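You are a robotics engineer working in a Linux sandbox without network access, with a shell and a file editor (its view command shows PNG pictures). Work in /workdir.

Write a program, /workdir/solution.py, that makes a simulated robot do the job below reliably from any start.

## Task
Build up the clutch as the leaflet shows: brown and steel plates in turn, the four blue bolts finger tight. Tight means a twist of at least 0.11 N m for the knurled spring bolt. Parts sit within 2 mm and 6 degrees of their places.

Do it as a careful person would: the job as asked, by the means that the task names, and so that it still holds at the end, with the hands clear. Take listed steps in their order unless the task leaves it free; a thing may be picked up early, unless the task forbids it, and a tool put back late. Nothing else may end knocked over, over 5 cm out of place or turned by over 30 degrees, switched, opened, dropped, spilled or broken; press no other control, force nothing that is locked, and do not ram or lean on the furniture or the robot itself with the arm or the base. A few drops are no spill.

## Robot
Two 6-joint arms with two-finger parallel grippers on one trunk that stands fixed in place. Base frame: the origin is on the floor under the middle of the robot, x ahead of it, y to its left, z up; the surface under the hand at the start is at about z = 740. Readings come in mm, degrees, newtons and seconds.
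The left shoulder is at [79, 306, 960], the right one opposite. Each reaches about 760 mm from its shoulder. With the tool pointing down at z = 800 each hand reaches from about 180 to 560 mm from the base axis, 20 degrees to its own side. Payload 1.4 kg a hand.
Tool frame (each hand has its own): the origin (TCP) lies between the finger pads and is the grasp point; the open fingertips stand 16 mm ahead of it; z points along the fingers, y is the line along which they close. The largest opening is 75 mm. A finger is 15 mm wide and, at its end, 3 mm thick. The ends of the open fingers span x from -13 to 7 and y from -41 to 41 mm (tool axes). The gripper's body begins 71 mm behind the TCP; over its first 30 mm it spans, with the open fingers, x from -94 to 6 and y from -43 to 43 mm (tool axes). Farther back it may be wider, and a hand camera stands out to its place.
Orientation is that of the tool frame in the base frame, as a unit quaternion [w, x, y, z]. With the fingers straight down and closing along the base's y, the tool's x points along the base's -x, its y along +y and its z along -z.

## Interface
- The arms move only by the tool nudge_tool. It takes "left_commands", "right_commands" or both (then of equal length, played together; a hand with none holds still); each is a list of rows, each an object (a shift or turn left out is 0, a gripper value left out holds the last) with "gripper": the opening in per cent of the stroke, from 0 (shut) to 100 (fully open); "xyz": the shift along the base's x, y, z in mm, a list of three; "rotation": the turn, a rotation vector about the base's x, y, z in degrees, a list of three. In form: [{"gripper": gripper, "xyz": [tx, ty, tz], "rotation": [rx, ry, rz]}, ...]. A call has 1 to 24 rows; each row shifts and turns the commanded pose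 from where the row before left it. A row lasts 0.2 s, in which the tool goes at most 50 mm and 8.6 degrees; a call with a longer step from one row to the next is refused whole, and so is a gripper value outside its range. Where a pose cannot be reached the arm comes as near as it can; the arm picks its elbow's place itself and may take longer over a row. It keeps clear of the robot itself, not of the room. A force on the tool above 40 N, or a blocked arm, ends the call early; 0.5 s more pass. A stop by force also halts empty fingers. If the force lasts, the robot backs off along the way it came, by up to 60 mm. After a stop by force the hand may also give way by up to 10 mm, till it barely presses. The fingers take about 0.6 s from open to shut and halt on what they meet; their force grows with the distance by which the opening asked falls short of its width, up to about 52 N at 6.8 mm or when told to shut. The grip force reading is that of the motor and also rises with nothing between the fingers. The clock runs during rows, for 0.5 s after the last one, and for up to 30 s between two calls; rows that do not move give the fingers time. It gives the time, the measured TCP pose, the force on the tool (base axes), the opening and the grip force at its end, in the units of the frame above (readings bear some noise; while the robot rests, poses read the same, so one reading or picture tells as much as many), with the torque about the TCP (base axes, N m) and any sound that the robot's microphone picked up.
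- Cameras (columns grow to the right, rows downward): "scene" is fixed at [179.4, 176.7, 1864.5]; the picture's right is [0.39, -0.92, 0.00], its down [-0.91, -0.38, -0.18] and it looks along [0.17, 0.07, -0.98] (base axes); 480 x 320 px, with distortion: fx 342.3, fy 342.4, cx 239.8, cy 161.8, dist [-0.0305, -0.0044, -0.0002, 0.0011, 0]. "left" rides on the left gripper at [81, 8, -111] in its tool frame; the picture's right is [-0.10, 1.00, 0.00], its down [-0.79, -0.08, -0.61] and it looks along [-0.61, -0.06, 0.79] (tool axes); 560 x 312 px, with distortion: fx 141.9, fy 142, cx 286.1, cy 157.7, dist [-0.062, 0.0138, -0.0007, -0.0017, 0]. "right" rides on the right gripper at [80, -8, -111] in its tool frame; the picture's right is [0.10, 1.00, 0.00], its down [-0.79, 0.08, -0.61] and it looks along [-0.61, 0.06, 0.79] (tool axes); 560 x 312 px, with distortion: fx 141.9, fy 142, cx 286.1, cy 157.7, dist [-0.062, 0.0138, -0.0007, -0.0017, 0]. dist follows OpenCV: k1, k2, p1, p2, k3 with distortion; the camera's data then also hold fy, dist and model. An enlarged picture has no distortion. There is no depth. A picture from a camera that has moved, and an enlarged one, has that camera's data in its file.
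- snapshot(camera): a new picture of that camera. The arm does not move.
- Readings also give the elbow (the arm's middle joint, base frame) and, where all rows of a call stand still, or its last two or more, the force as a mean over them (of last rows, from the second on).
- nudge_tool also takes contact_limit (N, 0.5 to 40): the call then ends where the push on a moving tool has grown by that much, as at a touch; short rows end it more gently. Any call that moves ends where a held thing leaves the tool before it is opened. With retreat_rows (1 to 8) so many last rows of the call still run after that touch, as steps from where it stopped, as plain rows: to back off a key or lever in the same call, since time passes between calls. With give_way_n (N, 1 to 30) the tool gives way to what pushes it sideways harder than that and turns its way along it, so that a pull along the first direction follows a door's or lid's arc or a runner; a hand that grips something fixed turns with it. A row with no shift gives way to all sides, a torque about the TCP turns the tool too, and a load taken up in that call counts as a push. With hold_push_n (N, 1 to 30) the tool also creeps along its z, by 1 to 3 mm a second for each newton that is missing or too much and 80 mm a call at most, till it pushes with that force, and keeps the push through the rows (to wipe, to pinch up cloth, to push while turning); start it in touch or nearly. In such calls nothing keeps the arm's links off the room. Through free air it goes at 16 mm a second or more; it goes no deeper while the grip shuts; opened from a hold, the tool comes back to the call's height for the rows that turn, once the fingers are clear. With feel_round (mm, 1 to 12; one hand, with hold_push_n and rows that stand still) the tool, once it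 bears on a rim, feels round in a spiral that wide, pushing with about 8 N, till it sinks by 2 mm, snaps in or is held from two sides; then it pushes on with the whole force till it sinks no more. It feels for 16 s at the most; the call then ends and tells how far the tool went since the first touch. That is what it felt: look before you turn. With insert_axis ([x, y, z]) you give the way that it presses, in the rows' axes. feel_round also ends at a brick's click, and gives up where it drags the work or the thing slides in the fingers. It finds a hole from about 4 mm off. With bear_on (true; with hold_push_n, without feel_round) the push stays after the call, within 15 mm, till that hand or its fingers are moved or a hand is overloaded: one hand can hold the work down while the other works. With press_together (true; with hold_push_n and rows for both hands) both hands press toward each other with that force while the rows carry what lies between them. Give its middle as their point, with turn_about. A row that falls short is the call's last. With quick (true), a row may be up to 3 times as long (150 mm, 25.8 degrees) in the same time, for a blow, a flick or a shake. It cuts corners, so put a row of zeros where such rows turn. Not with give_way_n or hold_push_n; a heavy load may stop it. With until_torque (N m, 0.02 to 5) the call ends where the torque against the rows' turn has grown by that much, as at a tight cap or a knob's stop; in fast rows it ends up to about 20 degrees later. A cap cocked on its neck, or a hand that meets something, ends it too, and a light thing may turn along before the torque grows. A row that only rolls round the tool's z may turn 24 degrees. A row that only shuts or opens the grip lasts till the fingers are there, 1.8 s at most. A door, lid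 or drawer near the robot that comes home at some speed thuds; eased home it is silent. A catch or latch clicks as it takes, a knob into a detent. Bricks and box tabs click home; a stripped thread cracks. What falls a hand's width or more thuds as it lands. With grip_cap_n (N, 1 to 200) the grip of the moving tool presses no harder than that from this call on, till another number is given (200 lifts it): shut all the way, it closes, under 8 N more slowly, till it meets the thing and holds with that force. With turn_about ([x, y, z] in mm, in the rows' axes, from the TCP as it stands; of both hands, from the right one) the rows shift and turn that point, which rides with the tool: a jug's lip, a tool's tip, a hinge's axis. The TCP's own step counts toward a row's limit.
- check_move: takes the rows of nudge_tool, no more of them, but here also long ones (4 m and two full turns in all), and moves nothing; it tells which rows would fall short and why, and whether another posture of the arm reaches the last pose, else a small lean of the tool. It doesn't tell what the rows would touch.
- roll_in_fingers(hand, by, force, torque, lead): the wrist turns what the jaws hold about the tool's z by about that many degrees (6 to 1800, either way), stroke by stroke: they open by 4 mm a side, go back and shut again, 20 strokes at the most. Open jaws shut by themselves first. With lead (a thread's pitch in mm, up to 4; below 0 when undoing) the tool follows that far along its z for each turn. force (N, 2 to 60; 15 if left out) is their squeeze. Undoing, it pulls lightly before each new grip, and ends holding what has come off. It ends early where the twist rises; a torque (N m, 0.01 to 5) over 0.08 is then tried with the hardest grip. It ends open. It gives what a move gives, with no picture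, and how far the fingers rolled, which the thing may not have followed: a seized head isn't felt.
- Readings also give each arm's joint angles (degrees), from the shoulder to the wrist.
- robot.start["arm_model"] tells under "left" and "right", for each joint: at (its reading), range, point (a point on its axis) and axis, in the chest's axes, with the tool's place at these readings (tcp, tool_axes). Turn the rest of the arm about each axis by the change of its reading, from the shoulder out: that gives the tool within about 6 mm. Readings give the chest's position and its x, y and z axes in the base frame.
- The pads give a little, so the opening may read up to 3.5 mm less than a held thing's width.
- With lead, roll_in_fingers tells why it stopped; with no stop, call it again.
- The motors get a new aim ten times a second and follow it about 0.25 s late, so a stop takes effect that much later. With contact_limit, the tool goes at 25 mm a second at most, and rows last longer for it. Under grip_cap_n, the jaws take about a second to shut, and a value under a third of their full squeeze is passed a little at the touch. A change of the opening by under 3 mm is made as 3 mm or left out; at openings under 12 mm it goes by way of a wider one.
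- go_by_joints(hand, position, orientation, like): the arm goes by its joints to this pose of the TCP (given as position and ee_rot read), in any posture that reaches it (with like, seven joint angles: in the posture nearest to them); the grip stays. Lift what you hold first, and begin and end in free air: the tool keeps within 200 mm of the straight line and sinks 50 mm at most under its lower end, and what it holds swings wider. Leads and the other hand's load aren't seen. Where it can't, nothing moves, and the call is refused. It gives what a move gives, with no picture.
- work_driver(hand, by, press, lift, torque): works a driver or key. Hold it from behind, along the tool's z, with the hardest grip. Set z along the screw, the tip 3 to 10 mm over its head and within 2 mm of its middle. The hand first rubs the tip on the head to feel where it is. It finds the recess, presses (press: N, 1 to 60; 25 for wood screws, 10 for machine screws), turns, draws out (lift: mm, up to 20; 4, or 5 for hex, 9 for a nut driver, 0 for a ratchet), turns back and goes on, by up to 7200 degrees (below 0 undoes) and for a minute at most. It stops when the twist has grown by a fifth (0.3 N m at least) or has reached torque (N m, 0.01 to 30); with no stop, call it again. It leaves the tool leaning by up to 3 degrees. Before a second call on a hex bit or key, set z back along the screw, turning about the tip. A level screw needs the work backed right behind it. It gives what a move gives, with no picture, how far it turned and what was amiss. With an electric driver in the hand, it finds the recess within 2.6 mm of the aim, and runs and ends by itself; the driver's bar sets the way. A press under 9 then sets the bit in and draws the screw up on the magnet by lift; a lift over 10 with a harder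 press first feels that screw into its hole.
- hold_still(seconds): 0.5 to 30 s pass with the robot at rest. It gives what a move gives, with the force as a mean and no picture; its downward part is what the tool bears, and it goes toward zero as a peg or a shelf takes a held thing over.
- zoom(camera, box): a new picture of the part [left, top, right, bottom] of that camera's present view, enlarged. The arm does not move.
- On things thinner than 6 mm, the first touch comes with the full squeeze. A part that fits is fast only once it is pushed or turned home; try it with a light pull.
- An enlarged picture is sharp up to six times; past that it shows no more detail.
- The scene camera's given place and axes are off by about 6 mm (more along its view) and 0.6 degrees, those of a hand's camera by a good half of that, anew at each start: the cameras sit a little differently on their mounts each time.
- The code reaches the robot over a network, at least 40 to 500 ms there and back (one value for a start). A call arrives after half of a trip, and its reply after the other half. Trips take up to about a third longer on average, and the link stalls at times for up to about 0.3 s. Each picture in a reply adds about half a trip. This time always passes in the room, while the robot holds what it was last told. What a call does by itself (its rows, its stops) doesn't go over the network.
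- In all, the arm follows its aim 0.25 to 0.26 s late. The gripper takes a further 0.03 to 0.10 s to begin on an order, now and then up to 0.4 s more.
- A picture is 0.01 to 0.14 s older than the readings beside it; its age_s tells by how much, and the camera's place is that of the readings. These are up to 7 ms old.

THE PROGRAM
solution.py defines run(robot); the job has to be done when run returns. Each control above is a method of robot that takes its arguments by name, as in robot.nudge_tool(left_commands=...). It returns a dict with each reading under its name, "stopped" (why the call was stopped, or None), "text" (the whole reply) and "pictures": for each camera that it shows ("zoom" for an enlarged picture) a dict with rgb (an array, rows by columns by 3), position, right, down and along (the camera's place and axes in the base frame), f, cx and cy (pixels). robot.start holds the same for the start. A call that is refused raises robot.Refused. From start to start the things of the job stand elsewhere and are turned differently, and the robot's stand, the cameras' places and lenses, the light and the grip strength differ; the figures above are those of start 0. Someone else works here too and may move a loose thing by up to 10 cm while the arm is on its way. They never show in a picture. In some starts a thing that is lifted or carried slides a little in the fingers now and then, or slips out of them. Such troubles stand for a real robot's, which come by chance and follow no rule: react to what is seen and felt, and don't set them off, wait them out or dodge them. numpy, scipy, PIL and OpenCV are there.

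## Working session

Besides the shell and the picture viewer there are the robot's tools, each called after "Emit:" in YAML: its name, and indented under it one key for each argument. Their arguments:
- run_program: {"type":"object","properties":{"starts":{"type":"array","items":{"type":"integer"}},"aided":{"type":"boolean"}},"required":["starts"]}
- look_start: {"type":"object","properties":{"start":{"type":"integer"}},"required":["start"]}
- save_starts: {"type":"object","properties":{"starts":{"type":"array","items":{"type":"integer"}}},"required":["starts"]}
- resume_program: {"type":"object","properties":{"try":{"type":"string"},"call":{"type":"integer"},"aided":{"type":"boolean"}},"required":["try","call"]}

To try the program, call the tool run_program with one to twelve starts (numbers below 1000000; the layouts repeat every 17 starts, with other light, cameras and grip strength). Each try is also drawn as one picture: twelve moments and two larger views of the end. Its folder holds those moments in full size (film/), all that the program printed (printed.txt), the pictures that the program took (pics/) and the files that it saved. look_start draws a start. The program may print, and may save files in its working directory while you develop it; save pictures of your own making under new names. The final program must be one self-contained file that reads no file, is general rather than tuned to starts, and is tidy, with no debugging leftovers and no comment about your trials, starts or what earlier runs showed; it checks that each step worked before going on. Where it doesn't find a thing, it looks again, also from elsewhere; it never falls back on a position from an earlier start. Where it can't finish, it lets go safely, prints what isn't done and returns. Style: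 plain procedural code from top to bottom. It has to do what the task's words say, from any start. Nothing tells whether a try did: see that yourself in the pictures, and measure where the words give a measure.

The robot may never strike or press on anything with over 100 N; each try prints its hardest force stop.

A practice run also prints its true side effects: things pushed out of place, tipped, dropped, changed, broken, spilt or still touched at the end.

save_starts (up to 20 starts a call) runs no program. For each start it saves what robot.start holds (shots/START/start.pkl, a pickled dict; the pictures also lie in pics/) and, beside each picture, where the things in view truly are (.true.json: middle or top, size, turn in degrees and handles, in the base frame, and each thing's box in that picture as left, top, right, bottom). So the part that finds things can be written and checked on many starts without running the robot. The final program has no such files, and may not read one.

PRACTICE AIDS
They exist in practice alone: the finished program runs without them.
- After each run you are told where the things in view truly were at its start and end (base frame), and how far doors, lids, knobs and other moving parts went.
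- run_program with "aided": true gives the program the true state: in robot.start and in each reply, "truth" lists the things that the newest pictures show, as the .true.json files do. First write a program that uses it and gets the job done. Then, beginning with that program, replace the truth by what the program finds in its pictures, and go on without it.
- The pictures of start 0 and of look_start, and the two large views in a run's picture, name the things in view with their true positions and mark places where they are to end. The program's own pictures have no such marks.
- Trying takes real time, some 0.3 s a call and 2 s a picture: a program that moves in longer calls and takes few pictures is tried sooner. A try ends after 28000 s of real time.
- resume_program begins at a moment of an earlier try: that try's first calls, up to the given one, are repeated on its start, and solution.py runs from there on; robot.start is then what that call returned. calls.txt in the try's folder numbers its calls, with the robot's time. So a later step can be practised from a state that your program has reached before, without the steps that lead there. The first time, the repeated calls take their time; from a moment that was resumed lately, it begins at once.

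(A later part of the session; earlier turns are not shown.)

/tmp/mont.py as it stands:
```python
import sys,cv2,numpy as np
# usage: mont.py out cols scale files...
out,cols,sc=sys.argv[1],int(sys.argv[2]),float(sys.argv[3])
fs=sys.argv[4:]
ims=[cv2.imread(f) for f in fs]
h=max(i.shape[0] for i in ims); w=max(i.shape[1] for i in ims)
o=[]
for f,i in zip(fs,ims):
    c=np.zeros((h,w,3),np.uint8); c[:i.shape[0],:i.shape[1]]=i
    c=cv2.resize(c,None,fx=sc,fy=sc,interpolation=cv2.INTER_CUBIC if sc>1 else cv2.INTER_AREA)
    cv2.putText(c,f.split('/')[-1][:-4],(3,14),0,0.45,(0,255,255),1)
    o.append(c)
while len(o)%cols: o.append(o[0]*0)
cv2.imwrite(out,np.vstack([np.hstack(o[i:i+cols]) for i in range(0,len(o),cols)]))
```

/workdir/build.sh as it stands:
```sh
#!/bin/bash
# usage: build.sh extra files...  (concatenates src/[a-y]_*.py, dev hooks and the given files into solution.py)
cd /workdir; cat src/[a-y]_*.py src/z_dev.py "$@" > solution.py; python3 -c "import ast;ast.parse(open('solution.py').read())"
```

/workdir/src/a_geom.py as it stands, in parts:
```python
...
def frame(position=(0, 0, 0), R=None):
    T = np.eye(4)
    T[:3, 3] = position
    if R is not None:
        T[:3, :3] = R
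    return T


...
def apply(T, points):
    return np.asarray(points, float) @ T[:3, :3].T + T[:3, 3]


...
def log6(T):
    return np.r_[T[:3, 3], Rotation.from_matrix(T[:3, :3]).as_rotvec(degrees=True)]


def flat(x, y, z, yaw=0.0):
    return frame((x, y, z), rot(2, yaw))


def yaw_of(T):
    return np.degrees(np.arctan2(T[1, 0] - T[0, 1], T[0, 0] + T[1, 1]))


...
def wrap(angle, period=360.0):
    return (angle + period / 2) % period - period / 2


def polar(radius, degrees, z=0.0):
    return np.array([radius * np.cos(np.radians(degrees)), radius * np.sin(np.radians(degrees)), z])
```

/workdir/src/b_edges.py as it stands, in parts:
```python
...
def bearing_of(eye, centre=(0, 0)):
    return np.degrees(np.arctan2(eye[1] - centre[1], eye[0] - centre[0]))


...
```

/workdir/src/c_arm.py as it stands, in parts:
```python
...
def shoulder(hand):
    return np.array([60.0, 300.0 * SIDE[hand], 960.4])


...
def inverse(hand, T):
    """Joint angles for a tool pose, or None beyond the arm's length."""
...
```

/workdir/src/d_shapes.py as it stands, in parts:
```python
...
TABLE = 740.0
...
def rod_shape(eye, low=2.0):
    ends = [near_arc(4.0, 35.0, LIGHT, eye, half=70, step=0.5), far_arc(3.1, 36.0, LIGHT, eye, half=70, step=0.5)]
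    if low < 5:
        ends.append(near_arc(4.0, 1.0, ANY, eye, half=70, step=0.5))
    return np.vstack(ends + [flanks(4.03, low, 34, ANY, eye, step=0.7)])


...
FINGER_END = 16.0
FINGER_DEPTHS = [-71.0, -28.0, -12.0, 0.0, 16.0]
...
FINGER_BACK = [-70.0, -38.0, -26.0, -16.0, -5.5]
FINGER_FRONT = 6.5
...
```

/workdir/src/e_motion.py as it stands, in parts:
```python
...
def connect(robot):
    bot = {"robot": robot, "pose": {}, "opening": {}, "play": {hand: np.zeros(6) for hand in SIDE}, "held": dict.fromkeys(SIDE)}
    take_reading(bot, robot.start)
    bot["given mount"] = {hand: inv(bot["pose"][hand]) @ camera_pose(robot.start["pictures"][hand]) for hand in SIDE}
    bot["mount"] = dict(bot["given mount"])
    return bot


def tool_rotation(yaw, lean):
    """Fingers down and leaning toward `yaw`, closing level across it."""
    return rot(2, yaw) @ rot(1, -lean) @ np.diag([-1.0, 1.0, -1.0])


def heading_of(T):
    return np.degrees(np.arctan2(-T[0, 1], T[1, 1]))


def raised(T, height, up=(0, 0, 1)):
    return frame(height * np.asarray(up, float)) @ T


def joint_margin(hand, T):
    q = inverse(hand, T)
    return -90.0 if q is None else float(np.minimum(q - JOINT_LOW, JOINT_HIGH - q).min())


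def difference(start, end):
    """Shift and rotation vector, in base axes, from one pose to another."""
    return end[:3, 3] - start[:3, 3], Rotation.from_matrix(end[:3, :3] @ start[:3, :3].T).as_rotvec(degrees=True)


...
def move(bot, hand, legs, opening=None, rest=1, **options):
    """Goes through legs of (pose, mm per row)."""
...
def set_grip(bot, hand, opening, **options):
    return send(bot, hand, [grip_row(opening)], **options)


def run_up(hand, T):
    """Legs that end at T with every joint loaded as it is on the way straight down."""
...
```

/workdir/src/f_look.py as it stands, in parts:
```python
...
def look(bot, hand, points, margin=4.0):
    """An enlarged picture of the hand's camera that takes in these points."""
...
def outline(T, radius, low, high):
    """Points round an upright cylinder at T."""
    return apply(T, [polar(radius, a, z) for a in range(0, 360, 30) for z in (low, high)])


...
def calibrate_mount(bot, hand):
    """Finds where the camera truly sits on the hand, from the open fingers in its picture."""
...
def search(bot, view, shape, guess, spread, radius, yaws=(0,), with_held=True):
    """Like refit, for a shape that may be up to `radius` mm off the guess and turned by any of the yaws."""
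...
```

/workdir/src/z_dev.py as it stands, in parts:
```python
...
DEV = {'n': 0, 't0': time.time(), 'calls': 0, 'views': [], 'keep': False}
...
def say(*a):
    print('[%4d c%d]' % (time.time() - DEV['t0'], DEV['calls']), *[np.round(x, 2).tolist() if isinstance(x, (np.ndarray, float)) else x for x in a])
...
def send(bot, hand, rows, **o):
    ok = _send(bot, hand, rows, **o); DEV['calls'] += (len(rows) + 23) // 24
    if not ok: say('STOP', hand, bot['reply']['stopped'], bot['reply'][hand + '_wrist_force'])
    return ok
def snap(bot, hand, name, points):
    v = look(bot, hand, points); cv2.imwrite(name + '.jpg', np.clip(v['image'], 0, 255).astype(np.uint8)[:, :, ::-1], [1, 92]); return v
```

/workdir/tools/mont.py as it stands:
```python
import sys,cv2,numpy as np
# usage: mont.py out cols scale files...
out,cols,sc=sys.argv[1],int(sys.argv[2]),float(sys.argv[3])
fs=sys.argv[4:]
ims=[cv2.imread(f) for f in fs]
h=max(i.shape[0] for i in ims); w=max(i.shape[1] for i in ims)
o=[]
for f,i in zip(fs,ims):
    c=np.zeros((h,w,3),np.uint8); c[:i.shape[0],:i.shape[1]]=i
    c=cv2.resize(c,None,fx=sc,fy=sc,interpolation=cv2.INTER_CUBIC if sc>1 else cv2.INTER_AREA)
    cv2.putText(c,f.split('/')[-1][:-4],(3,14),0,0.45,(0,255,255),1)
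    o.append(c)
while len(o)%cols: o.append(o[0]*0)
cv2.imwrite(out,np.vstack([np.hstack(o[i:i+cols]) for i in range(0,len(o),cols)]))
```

```bash
cd /workdir; sed -i 's/2\.6\]/3]/g' src/d_shapes.py
cat > src/g_handle.py <<'E'


# ---------------------------------------------------------------- picking and placing
# width: between the fingers; offset: of the grip from the axis; tip: height of the fingertips in the part's frame;
# touch: height where the pads bear; top: what the fingertips must clear; headings: (first, period) of the
# hand's heading against the part; solids: (inner radius, outer radius, low, high).

PARTS = {
    "brown plate": {"shape": brown_shape, "period": 45, "width": 17.5, "offset": 56.25, "tip": -1.5, "touch": 1.5, "top": 3,
                    "headings": (0, 45), "solids": [(47, 60, 0, 3)], "radius": 65, "gap": 14},
    "steel plate": {"shape": steel_shape, "period": 30, "width": 13.1, "offset": 52.4, "tip": -1.8, "touch": 1.0, "top": 2,
                    "headings": (15, 30), "solids": [(44, 59, 0, 2)], "radius": 59, "gap": 14},
    "red plate": {"shape": red_shape, "period": 90, "width": 23.8, "offset": 0, "tip": 23.0, "touch": 28.5, "top": 34,
                  "headings": (0, 5), "solids": [(0, 58, 0, 20), (0, 12, 20, 34)], "radius": 58, "gap": 16},
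    "rod": {"shape": lambda eye: rod_shape(eye, 15.0), "held shape": rod_shape, "period": 0, "width": 8.0, "offset": 0, "tip": 24.0, "touch": 30.0, "top": 36,
            "headings": (0, 5), "solids": [(0, 4, 0, 36)], "radius": 4, "gap": 14},
    "pusher": {"shape": pusher_shape, "period": 0, "width": 11.6, "offset": 0, "tip": 12.5, "touch": 16.5, "top": 21,
               "headings": (0, 5), "solids": [(0, 4, 0, 7), (0, 13, 7, 9), (0, 6, 9, 21)], "radius": 13, "gap": 14},
    "bearing": {"shape": bearing_shape, "period": 0, "width": 26.0, "offset": 0, "tip": -1.5, "touch": 1.0, "top": 2,
                "headings": (0, 5), "solids": [(6.3, 13, 0, 2)], "radius": 13, "gap": 12},
    "washer": {"shape": washer_shape, "period": 0, "width": 26.0, "offset": 0, "tip": -1.5, "touch": 0.7, "top": 1.5,
               "headings": (0, 5), "solids": [(6.3, 13, 0, 1.5)], "radius": 13, "gap": 12},
    "spring": {"shape": spring_shape, "period": 0, "width": 17.0, "offset": 0, "tip": 19.0, "touch": 25.0, "top": 30,
               "headings": (0, 5), "solids": [(0, 8.5, 0, 30)], "radius": 8.5, "gap": 14},
    "bolt": {"shape": bolt_shape, "period": 0, "width": 20.0, "offset": 0, "tip": 2.0, "touch": 6.0, "top": 11,
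             "headings": (0, 5), "solids": [(0, 3, -14, 0), (0, 10, 0, 11)], "radius": 10, "gap": 12},
}
CARRY_HEIGHT = TABLE + 100.0


def grasp_pose(part, heading, lean, side=1):
    """The tool's pose in the part's frame, with the middle of the pads' level chord on the part."""
    R = tool_rotation(heading, lean)
    outward, up = R.T @ polar(1, heading), R[2]
    corner = np.array([FINGER_FRONT, 0, FINGER_END])
    back = np.c_[[FINGER_FRONT] + FINGER_BACK[::-1], np.zeros(6), [FINGER_END] + FINGER_DEPTHS[::-1]] - corner
    rise = part["touch"] - part["tip"]
    middle = (np.interp(rise, back @ up, back @ outward) - rise * np.tan(np.radians(lean))) / 2
    return frame(polar(side * part["offset"], heading + 90, part["tip"]) - R @ (corner + middle * outward), R)


def reach_cost(hand, T):
    """How awkward a tool pose is, counting the lift from it; infinite if out of reach."""
    lifted = raised(T, max(30.0, CARRY_HEIGHT + 25 - T[2, 3]))
    if min(joint_margin(hand, T), joint_margin(hand, lifted)) < 4:
        return np.inf
    return abs(inverse(hand, T)[5]) + abs(inverse(hand, T)[4] - 90)


def easiest_heading(hand, part, pose, lean, side, headings, prefer=None):
    """The best (cost, heading in the pose's frame) of the hand for the part at this pose."""
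    toward = bearing_of(pose[:3, 3], shoulder(hand)) - yaw_of(pose)
    first, period = headings
    options = np.arange(first + np.ceil((toward - 70 - first) / period) * period, toward + 70, period)
    return min((reach_cost(hand, pose @ grasp_pose(part, heading, lean, side)) + (prefer(heading + yaw_of(pose)) if prefer else 0), heading)
               for heading in options)


def off_the_rails(heading):
    return 8 * max(0.0, abs(wrap(heading, 180)) - 25)


def plan_grasp(hand, part, source, target, target_headings, least_lean=10.0):
    """The least lean with which the hand can take the part at the source and set it at the target, or None."""
    for lean in np.arange(least_lean, 56, 2.0):
        plans = []
        for side in (1, -1) if part["offset"] else (1,):
            taking = easiest_heading(hand, part, source, lean, side, part["headings"], off_the_rails if part["offset"] else None)
            setting = easiest_heading(hand, part, target, lean, side, target_headings)
            plans.append((taking[0] + setting[0], side, taking[1], setting[1]))
        cost, side, taking, setting = min(plans)
        if cost < 150:
            return {"lean": lean, "grasp": grasp_pose(part, taking, lean, side), "turn": setting - taking}
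    return None


def travel(bot, hand, goal, opening=None):
    """Up to carrying height, across, and down to the goal."""
    held = bot["held"][hand]
    height = CARRY_HEIGHT + 16 + (held["part"]["tip"] - min(solid[2] for solid in held["part"]["solids"]) if held else 0)
    here = bot["pose"][hand]
    legs = [(raised(T, height - T[2, 3]), 36) for T in (here, goal) if T[2, 3] < height - 2]
    if np.linalg.norm((goal - here)[:2, 3]) < 25:
        legs = []
    return move(bot, hand, legs + run_up(hand, goal), opening, rest=2)


def servo(bot, hand, sight, point, stages, angle=1.2):
    """Brings the hand over a goal in stages of (height, sideways tolerance), looking after each move.

    sight() gives the goal pose and the true upward direction, or None.  `point` (tool frame) is where the
    miss counts.  Returns the last sighting, or None if the goal was lost or not met."""
    stage = 0
    for attempt in range(16):
        seen = sight()
        if seen is None:
            return None
        goal, up = seen
        height, tolerance = stages[stage]
        here = bot["pose"][hand]
        miss = apply(raised(goal, height, up), point) - apply(here, point)
        aside, turn = np.linalg.norm(miss - up * (miss @ up)), np.linalg.norm(difference(here, goal)[1])
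        say('   servo', stage, 'miss', rot(2, -heading_of(here)) @ miss, 'turn', rot(2, -heading_of(here)) @ difference(here, goal)[1])
        slack = 1 + max(0, attempt - 6) * 0.12
        if aside < tolerance * slack and turn < angle * slack * (1 if stage == len(stages) - 1 else 2):
            if stage == len(stages) - 1:
                return goal, up
            stage += 1
            move(bot, hand, [(raised(goal, stages[stage][0], up), 4)], rest=2)
            continue
        entry = raised(goal, stages[0][0], up)
        lift = max(0.0, stages[0][0] - height + miss @ up)
        legs = [(raised(here, lift, up), 8)] if lift > 2 else []
        move(bot, hand, legs + run_up(hand, entry) + ([(raised(goal, height, up), 4)] if stage else []), rest=2)
    return None


def part_outline(part, pose, extra=0.0):
    return outline(pose, part["radius"] + extra, min(solid[2] for solid in part["solids"]) - extra / 2, part["top"] + extra / 2)


def pick(bot, hand, name, guess, target, target_headings):
    part = PARTS[name]
    plan = plan_grasp(hand, part, guess, target, target_headings)
    clear = part["top"] - part["tip"]
    travel(bot, hand, raised(guess @ plan["grasp"], clear + 30), part["width"] + part["gap"])
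    view = look(bot, hand, part_outline(part, guess, 25))
    yaws = np.arange(0, part["period"], 5.0 if part["offset"] else 10.0) if part["period"] else (0,) if name != "spring" else (0, 90, 180, 270)
    pose, share = search(bot, view, part["shape"], guess, (15, 15, 15, 4, 4, 6), 25, yaws)
    say('found', name, share, log6(inv(guess) @ pose))
    plan = plan_grasp(hand, part, pose, target, target_headings)
    say('plan', plan['lean'], heading_of(pose @ plan['grasp']), plan['turn'])
    move(bot, hand, run_up(hand, raised(pose @ plan["grasp"], clear + 8)), rest=2)
    state = {"pose": pose}

    def sight():
        view = look(bot, hand, part_outline(part, state["pose"], 7))
        state["pose"], share = search(bot, view, part["shape"], state["pose"], (5, 5, 5, 1.5, 1.5, 3), 7)
        say('   part', share)
        return (state["pose"] @ plan["grasp"], state["pose"][:3, 2]) if share > 0.4 else None

    seen = servo(bot, hand, sight, [0, 0, FINGER_END], [(clear + 8, 2.5), (2.0, 1.0)], 2.0)
    if seen is None:
        return None
    move(bot, hand, [(seen[0], 1.5)], rest=1)
    sight()
    before = inv(bot["pose"][hand]) @ state["pose"]
    say('at grasp', log6(plan['grasp'] @ before))
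    set_grip(bot, hand, 0)
    say('grip', bot['opening'][hand], bot['reply'][hand + '_finger_force'])
    move(bot, hand, [(raised(bot["pose"][hand], 18, seen[1]), 4), (raised(bot["pose"][hand], 40, seen[1]), 12)])
    bot["held"][hand] = {"part": part, "pose": before}
    share = check_held(bot, hand)
    say('in hand', share, log6(inv(before) @ bot["held"][hand]["pose"]), bot['opening'][hand])
    return plan


def check_held(bot, hand, view=None):
    held = bot["held"][hand]
    part = held["part"]
    guess = bot["pose"][hand] @ held["pose"]
    view = view or look(bot, hand, part_outline(part, guess, 5))
    guess = bot["pose"][hand] @ held["pose"]
    pose, share = search(bot, view, part.get("held shape", part["shape"]), guess, (2, 2, 2, 4, 4, 4), 4, with_held=False)
    held["pose"] = inv(bot["pose"][hand]) @ pose
    return share
E
cat > /tmp/run1.py <<'E'


def truth(bot, name):
    return [t for t in bot['robot'].start['truth'] if name in t['name']]

def see_basket(bot, hand, radius=7, shape=basket_shape):
    W = bot['basket'][hand]
    view = look(bot, hand, outline(W, 66 + radius, 45, 66))
    W, share = search(bot, view, shape, W, (8, 8, 8, 3, 3, 3), radius)
    if share > 0.4: bot['basket'][hand] = W
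    return share, view

def place_plate(bot, hand, plan, height):
    held = bot['held'][hand]; part = held['part']
    def goal():
        W = bot['basket'][hand]
        yaw = round(plan['turn'] / part['period']) * part['period']
        return W @ flat(0, 0, height, yaw) @ inv(held['pose']), W[:3, 2]
    travel(bot, hand, raised(goal()[0], 35))
    say('basket', see_basket(bot, hand, 25)[0])
    move(bot, hand, run_up(hand, raised(goal()[0], 20)), rest=2)
    def sight():
        share, view = see_basket(bot, hand)
        before = held['pose']; s2 = check_held(bot, hand, view)
        say('   basket', share, 'held', s2, log6(inv(before) @ held['pose']))
        return goal() if share > 0.4 else None
    seen = servo(bot, hand, sight, held['pose'][:3, 3], [(20, 2.0), (3, 0.7)], 1.0)
    move(bot, hand, [(seen[0], 1.5)]); sight()
    say('release at', log6(inv(bot['basket'][hand]) @ bot['pose'][hand] @ held['pose']), bot['reply'][hand + '_wrist_force'])
    set_grip(bot, hand, part['width'] + 4); bot['held'][hand] = None
    say(bot['reply']['text'][-150:])
    move(bot, hand, [(raised(bot['pose'][hand], 40), 10)], rest=2)
    share, view = see_basket(bot, hand, 12)

def run(robot):
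    bot = connect(robot)
    if isinstance(robot.start['truth'], dict): robot.start['truth'] = robot.start['truth']['things']
    b = truth(bot, 'basket')[0]; bot['basket'] = {h: flat(*b['centre'][:2], TABLE, b['yaw'] + 90) for h in SIDE}
    bot['mount']['left'], share = calibrate_mount(bot, 'left'); say('mount', share, log6(inv(bot['given mount']['left']) @ bot['mount']['left']))
    key = lambda t: np.hypot(t['centre'][0] - 60, t['centre'][1] - 300)
    browns, steels = sorted(truth(bot, 'brown'), key=key), sorted(truth(bot, 'steel'), key=key)
    for name, t in (('brown plate', browns[0]), ('steel plate', steels[0]), ('brown plate', browns[1])):
        plan = pick(bot, 'left', name, flat(*t['centre'][:2], 751), bot['basket']['left'] @ flat(0, 0, 52), PARTS[name]['headings'])
        place_plate(bot, 'left', plan, 52.5)
E
./build.sh /tmp/run1.py
```

```text
(no output)
```

Emit:
run_program:
  starts: [0]
  aided: true

```text
start 0: the program crashed; ended at 70 s after 66 calls; force stops 0; side effects: none; picture: runs/010_start0/film.png
truly, at the start (base frame, mm): clutch basket on its stand middle [499.0, 291.0, 773.0], turned -92.0 degrees; brown friction plate middle [469.0, 674.0, 752.0], turned -68.0 degrees; steel drive plate middle [477.0, 47.0, 752.0], turned -90.0 degrees; brown friction plate middle [468.0, 520.0, 752.0], turned -68.0 degrees; steel drive plate middle [323.0, 47.0, 752.0], turned -90.0 degrees; brown friction plate middle [315.0, 675.0, 752.0], turned -68.0 degrees; steel drive plate middle [323.0, -107.0, 752.0], turned -90.0 degrees; brown friction plate middle [314.0, 521.0, 752.0], turned -68.0 degrees; clutch push rod middle [271.0, 372.0, 762.0], turned -97.0 degrees; clutch pusher middle [264.0, 321.0, 754.0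], turned -97.0 degrees; needle thrust bearing middle [258.0, 269.0, 752.0], turned -97.0 degrees; thrust washer middle [251.0, 217.0, 752.0], turned -97.0 degrees; red pressure plate middle [477.0, -107.0, 761.0], turned -90.0 degrees; clutch spring middle [358.0, 361.0, 759.0], turned -97.0 degrees; clutch spring middle [352.0, 310.0, 759.0], turned -97.0 degrees; clutch spring middle [345.0, 258.0, 759.0], turned -97.0 degrees
truly, at the end (base frame, mm): clutch basket on its stand middle [499.0, 291.0, 773.0], turned -92.0 degrees; brown friction plate middle [469.0, 674.0, 752.0], turned -68.0 degrees; steel drive plate middle [477.0, 47.0, 752.0], turned -90.0 degrees; brown friction plate middle [468.0, 520.0, 752.0], turned -68.0 degrees; steel drive plate middle [323.0, 47.0, 752.0], turned -90.0 degrees; brown friction plate middle [315.0, 675.0, 752.0], turned -68.0 degrees; steel drive plate middle [323.0, -107.0, 752.0], turned -90.0 degrees; brown friction plate middle [498.0, 291.0, 771.0], turned -92.0 degrees; clutch push rod middle [271.0, 372.0, 762.0], turned -97.0 degrees; clutch pusher middle [264.0, 321.0, 754.0], turned -97.0 degrees; needle thrust bearing middle [258.0, 269.0, 752.0], turned -97.0 degrees; thrust washer middle [251.0, 217.0, 752.0], turned -97.0 degrees; red pressure plate middle [477.0, -107.0, 761.0], turned -90.0 degrees; clutch spring middle [358.0, 361.0, 759.0], turned -97.0 degrees; clutch spring middle [352.0, 310.0, 759.0], turned -97.0 degrees; clutch spring middle [345.0, 258.0, 759.0], turned -97.0 degrees
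elease at [-0.54, -0.04, 51.48, -0.15, 0.38, -0.15] [-7.3, -0.2, -0.5]
[  86 c29] llow a turn about the tool's z of: [130.0, -110.0]
chest position: [-0.0, -0.0, 960.2]
chest axes: [[1.0, 0.0, 0.0], [0.0, 1.0, 0.0], [0.0, 0.0, 1.0]]
[  94 c33] found steel plate 1.0 [-3.13, 8.85, -2.47, 1.44, 3.39, 1.05]
[  94 c33] plan 10.0 -13.96 30.0
[  97 c35]    part 1.0
[  97 c35]    servo 0 miss [-32.45, -24.59, -79.17] turn [0.61, 3.12, -2.03]
[ 100 c37]    part 1.0
[ 100 c37]    servo 0 miss [-32.5, -24.47, -79.13] turn [0.59, 3.17, -2.05]
[ 102 c39]    part 1.0
[ 102 c39]    servo 0 miss [-32.43, -24.4, -79.1] turn [0.58, 3.18, -2.01]
[ 105 c41]    part 1.0
[ 105 c41]    servo 0 miss [-32.34, -24.35, -79.09] turn [0.57, 3.18, -2.01]
[ 108 c43]    part 1.0
[ 108 c43]    servo 0 miss [-32.27, -24.29, -79.09] turn [0.56, 3.19, -2.01]
[ 110 c45]    part 1.0
[ 110 c45]    servo 0 miss [-32.22, -24.24, -79.06] turn [0.58, 3.19, -2.01]
[ 113 c47]    part 1.0
[ 113 c47]    servo 0 miss [-32.18, -24.2, -79.05] turn [0.58, 3.21, -2.01]
[ 117 c49]    part 1.0
[ 117 c49]    servo 0 miss [-32.15, -24.15, -79.06] turn [0.58, 3.2, -1.99]
[ 120 c51]    part 1.0
[ 120 c51]    servo 0 miss [-32.13, -24.11, -79.07] turn [0.57, 3.18, -1.98]
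[ 122 c53]    part 1.0
[ 122 c53]    servo 0 miss [-32.11, -24.1, -79.09] turn [0.57, 3.19, -1.97]
[ 125 c55]    part 1.0
[ 125 c55]    servo 0 miss [-32.09, -24.05, -79.09] turn [0.58, 3.18, -1.97]
[ 127 c57]    part 1.0
[ 127 c57]    servo 0 miss [-32.07, -24.02, -79.11] turn [0.56, 3.19, -1.97]
[ 130 c59]    part 1.0
[ 130 c59]    servo 0 miss [-32.05, -23.99, -79.1] turn [0.56, 3.21, -1.98]
[ 133 c61]    part 1.0
[ 133 c61]    servo 0 miss [-32.04, -23.97, -79.12] turn [0.56, 3.21, -1.98]
[ 135 c63]    part 1.0
[ 135 c63]    servo 0 miss [-32.04, -23.93, -79.11] turn [0.56, 3.21, -1.97]
[ 138 c65]    part 1.0
[ 138 c65]    servo 0 miss [-32.04, -23.9, -79.13] turn [0.56, 3.21, -1.96]
Traceback (most recent call last):
  File "solution.py", line 895, in run
    place_plate(bot, 'left', plan, 52.5)
    ~~~~~~~~~~~^^^^^^^^^^^^^^^^^^^^^^^^^
  File "solution.py", line 865, in place_plate
    held = bot['held'][hand]; part = held['part']
                                     ~~~~^^^^^^^^
TypeError: 'NoneType' object is not subscriptable
```

```bash
cd /workdir/runs/010_start0; head -42 printed.txt | cut -c1-200; head -40 calls.txt | cut -c1-200; python3 ../../tools/mont.py /tmp/a.png 3 0.7 $(ls v*.jpg | head -15)
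```

```text
[   1 c1] mount 0.8 [4.32, -3.5, -3.12, 0.13, -0.06, -0.04]
[   8 c3] found brown plate 1.0 [-3.07, -10.52, -5.99, -1.87, 4.01, 23.12]
[   8 c3] plan 10.0 23.17 0.0
[  14 c5]    part 0.98
[  14 c5]    servo 0 miss [3.75, 1.17, 2.89] turn [0.29, -0.17, -0.04]
[  18 c7]    part 0.99
[  18 c7]    servo 0 miss [0.3, 0.44, 0.34] turn [0.22, -0.13, 0.33]
[  21 c9]    part 0.96
[  21 c9]    servo 1 miss [0.1, 0.39, -0.61] turn [0.17, 0.32, 0.34]
[  25 c11]    part 0.95
[  25 c11] at grasp [-0.86, 0.05, -0.18, 0.11, 0.07, 0.01]
[  27 c12] grip 17.0 52.1
[  32 c14] in hand 0.94 [1.1, -0.53, 0.14, 0.3, -0.14, -1.22] 17.0
[  42 c16] basket 0.94
[  48 c18]    basket 0.93 held 0.99 [0.15, 0.1, -0.06, -0.07, -0.02, -0.07]
[  48 c18]    servo 0 miss [1.76, 0.37, 2.0] turn [-0.08, 0.02, -0.22]
[  54 c20]    basket 0.92 held 0.97 [-0.02, -0.03, 0.02, -0.02, -0.01, -0.04]
[  54 c20]    servo 1 miss [0.67, 0.47, -2.47] turn [0.24, 0.12, 0.35]
[  62 c22]    basket 0.91 held 0.99 [0.0, 0.01, -0.06, 0.0, 0.01, -0.01]
[  62 c22]    servo 1 miss [0.61, -0.72, 0.77] turn [-0.23, 0.01, -0.27]
[  70 c24]    basket 0.92 held 0.96 [0.05, -0.0, -0.0, 0.01, 0.04, -0.01]
[  70 c24]    servo 1 miss [-0.7, -0.19, 0.55] turn [0.13, 0.16, 0.17]
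[  78 c26]    basket 0.92 held 0.98 [-0.01, 0.0, -0.03, -0.01, -0.02, -0.02]
[  78 c26]    servo 1 miss [0.48, 0.04, 0.73] turn [0.12, 0.07, 0.12]
[  83 c28]    basket 0.92 held 0.99 [-0.0, -0.03, 0.06, -0.03, -0.04, -0.02]
[  83 c28] release at [-0.54, -0.04, 51.48, -0.15, 0.38, -0.15] [-7.3, -0.2, -0.5]
[  86 c29] llow a turn about the tool's z of: [130.0, -110.0]
chest position: [-0.0, -0.0, 960.2]
chest axes: [[1.0, 0.0, 0.0], [0.0, 1.0, 0.0], [0.0, 0.0, 1.0]]
[  94 c33] found steel plate 1.0 [-3.13, 8.85, -2.47, 1.44, 3.39, 1.05]
[  94 c33] plan 10.0 -13.96 30.0
[  97 c35]    part 1.0
[  97 c35]    servo 0 miss [-32.45, -24.59, -79.17] turn [0.61, 3.12, -2.03]
[ 100 c37]    part 1.0
[ 100 c37]    servo 0 miss [-32.5, -24.47, -79.13] turn [0.59, 3.17, -2.05]
[ 102 c39]    part 1.0
[ 102 c39]    servo 0 miss [-32.43, -24.4, -79.1] turn [0.58, 3.18, -2.01]
[ 105 c41]    part 1.0
[ 105 c41]    servo 0 miss [-32.34, -24.35, -79.09] turn [0.57, 3.18, -2.01]
[ 108 c43]    part 1.0
[ 108 c43]    servo 0 miss [-32.27, -24.29, -79.09] turn [0.56, 3.19, -2.01]
[ 110 c45]    part 1.0
1 0.1 s zoom
2 3.7 s nudge_tool
3 4.0 s zoom
4 7.7 s nudge_tool
5 7.8 s zoom
6 10.4 s nudge_tool
7 10.6 s zoom
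8 12.4 s nudge_tool
9 12.6 s zoom
10 14.0 s nudge_tool
11 14.2 s zoom
12 15.4 s nudge_tool
13 17.6 s nudge_tool
14 17.8 s zoom
15 22.2 s nudge_tool
16 22.4 s zoom
17 25.1 s nudge_tool
18 25.2 s zoom
19 27.4 s nudge_tool
20 27.6 s zoom
21 31.6 s nudge_tool
22 31.9 s zoom
23 36.2 s nudge_tool
24 36.3 s zoom
25 40.5 s nudge_tool
26 40.7 s zoom
27 42.3 s nudge_tool
28 42.4 s zoom
29 44.1 s nudge_tool
30 46.0 s nudge_tool
31 46.2 s zoom
32 48.5 s nudge_tool
33 48.6 s zoom
34 49.9 s nudge_tool
35 50.0 s zoom
36 51.0 s nudge_tool
37 51.2 s zoom
38 52.2 s nudge_tool
39 52.4 s zoom
40 53.4 s nudge_tool
```

View /tmp/a.png

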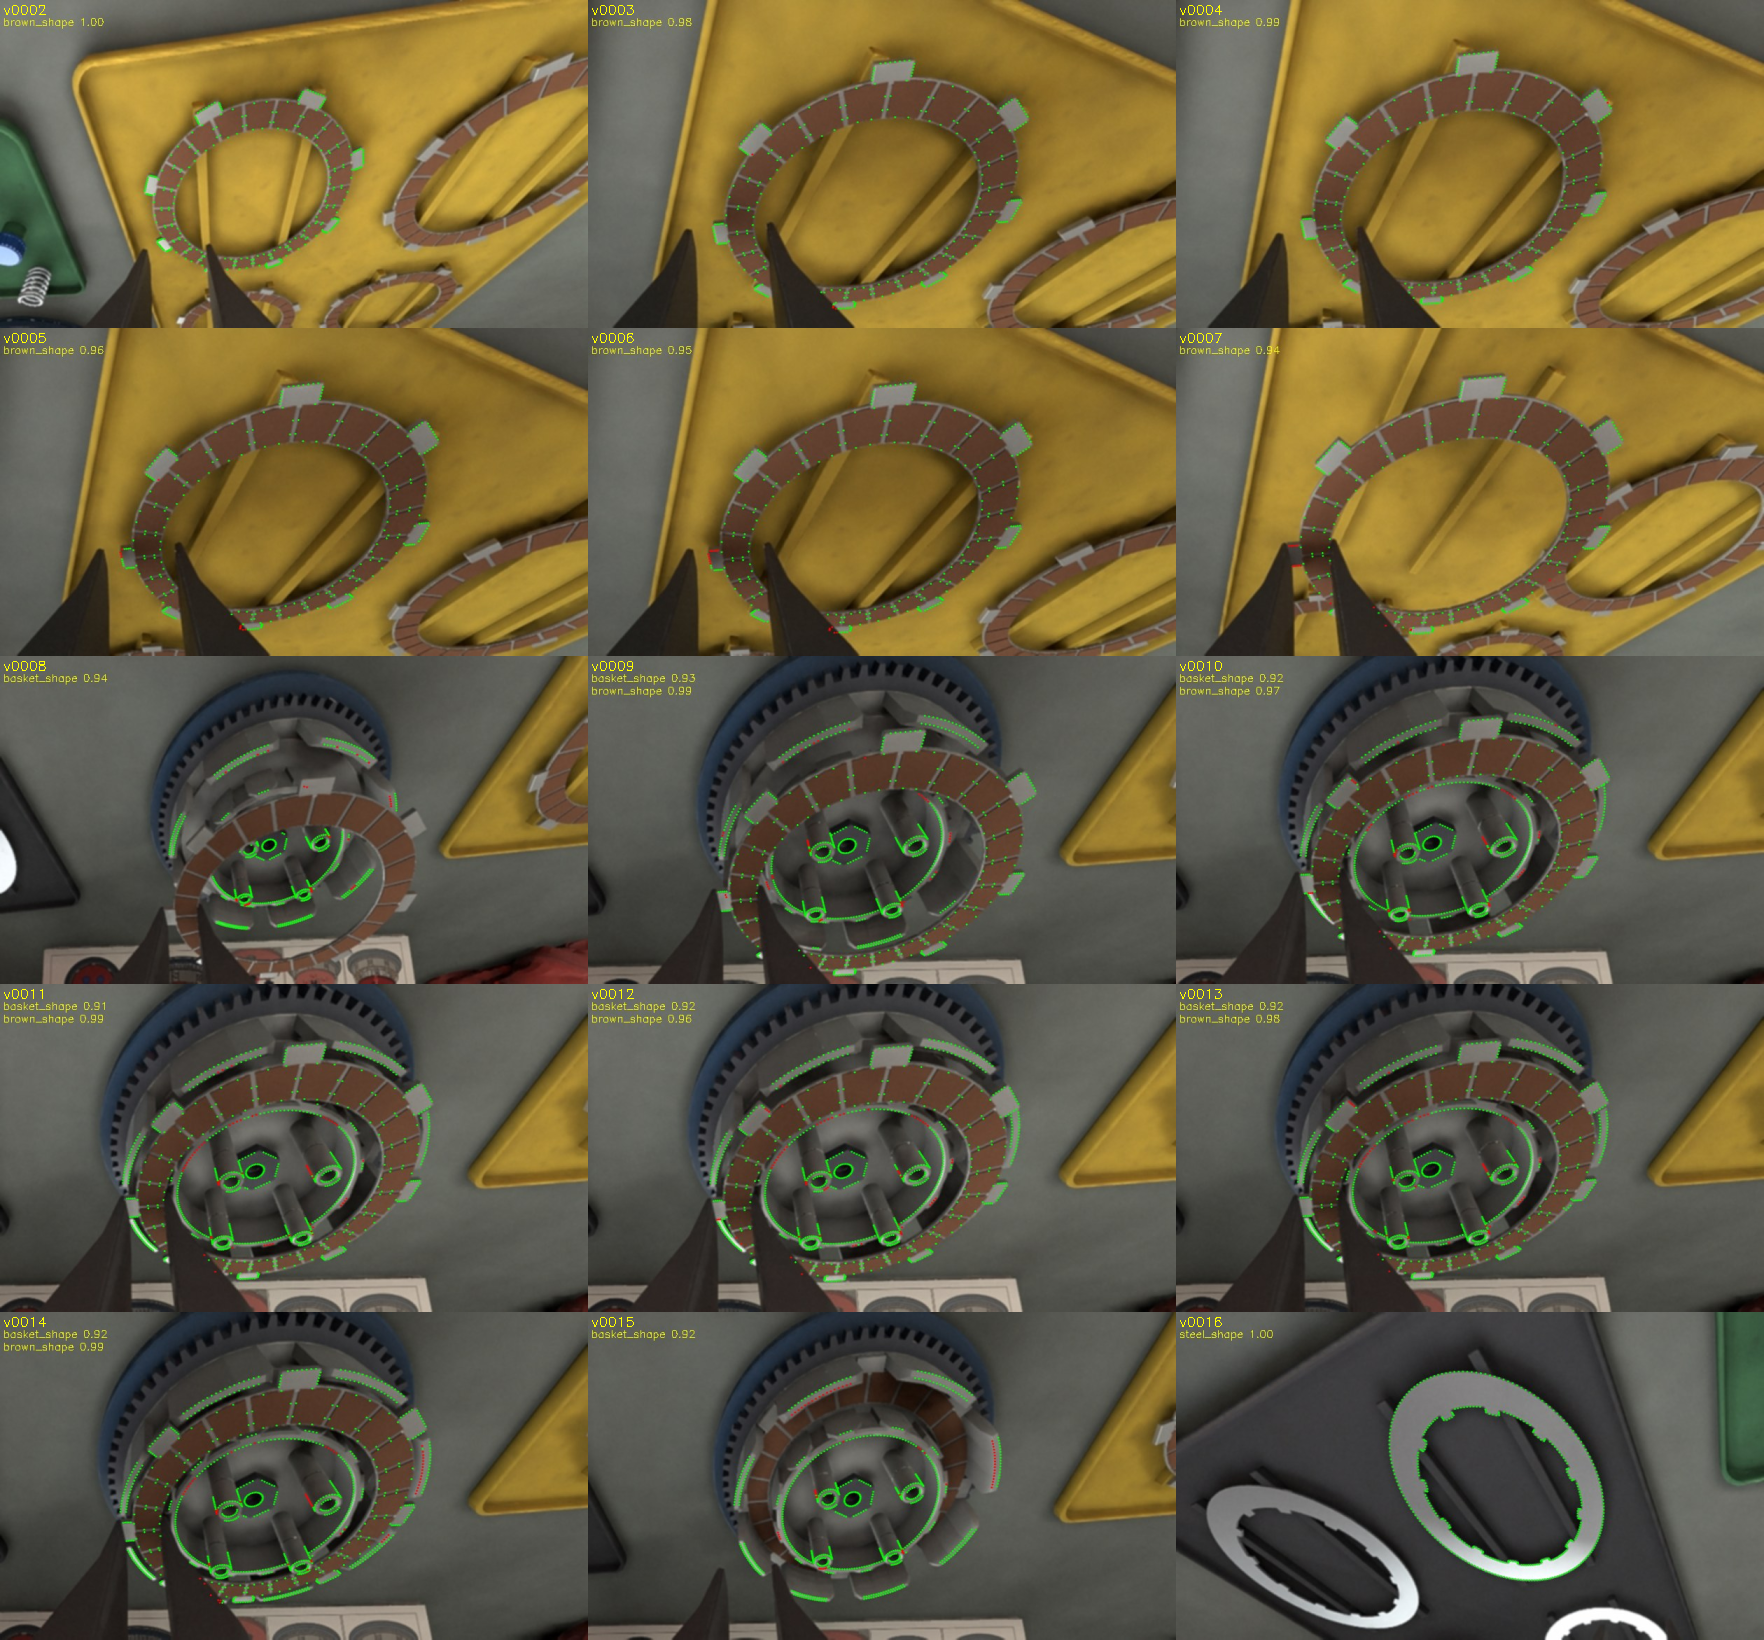

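```bash
cd /workdir
python3 - <<'E'
s=open('/workdir/src/g_handle.py').read()
s=s.replace('''def servo(''','''def park(bot, hand):
    travel(bot, hand, frame(shoulder(hand) + [230, 170 * SIDE[hand], -40], tool_rotation(30 * SIDE[hand], 0)))


def servo(''')
open('/workdir/src/g_handle.py','w').write(s)
s=open('/workdir/src/z_dev.py').read()
s=s.replace("    return ok\n","    if not DEV.get('told'): DEV['told'] = 1; print(bot['reply']['text'])\n    return ok\n")
s+='''_move = move
def move(bot, hand, legs, *a, **k):
    ok = _move(bot, hand, legs, *a, **k); d = np.linalg.norm(legs[-1][0][:3, 3] - bot['pose'][hand][:3, 3])
    if ok and d > 15: say('SHORT by', d, bot['reply']['text'][:400])
    return ok
'''
open('/workdir/src/z_dev.py','w').write(s)
s=open('/tmp/run1.py').read()
s=s.replace("    key = lambda","    park(bot, 'right')\n    key = lambda").replace("[(20, 2.0), (3, 0.7)], 1.0","[(10, 1.2)], 1.0").replace("raised(goal()[0], 20)","raised(goal()[0], 10)").replace("    say(bot['reply']['text'][-150:])\n","").replace("(seen[0], 1.5)","(seen[0], 2.5)")
open('/tmp/run1.py','w').write(s)
E
./build.sh /tmp/run1.py
```

```text
(no output)
```

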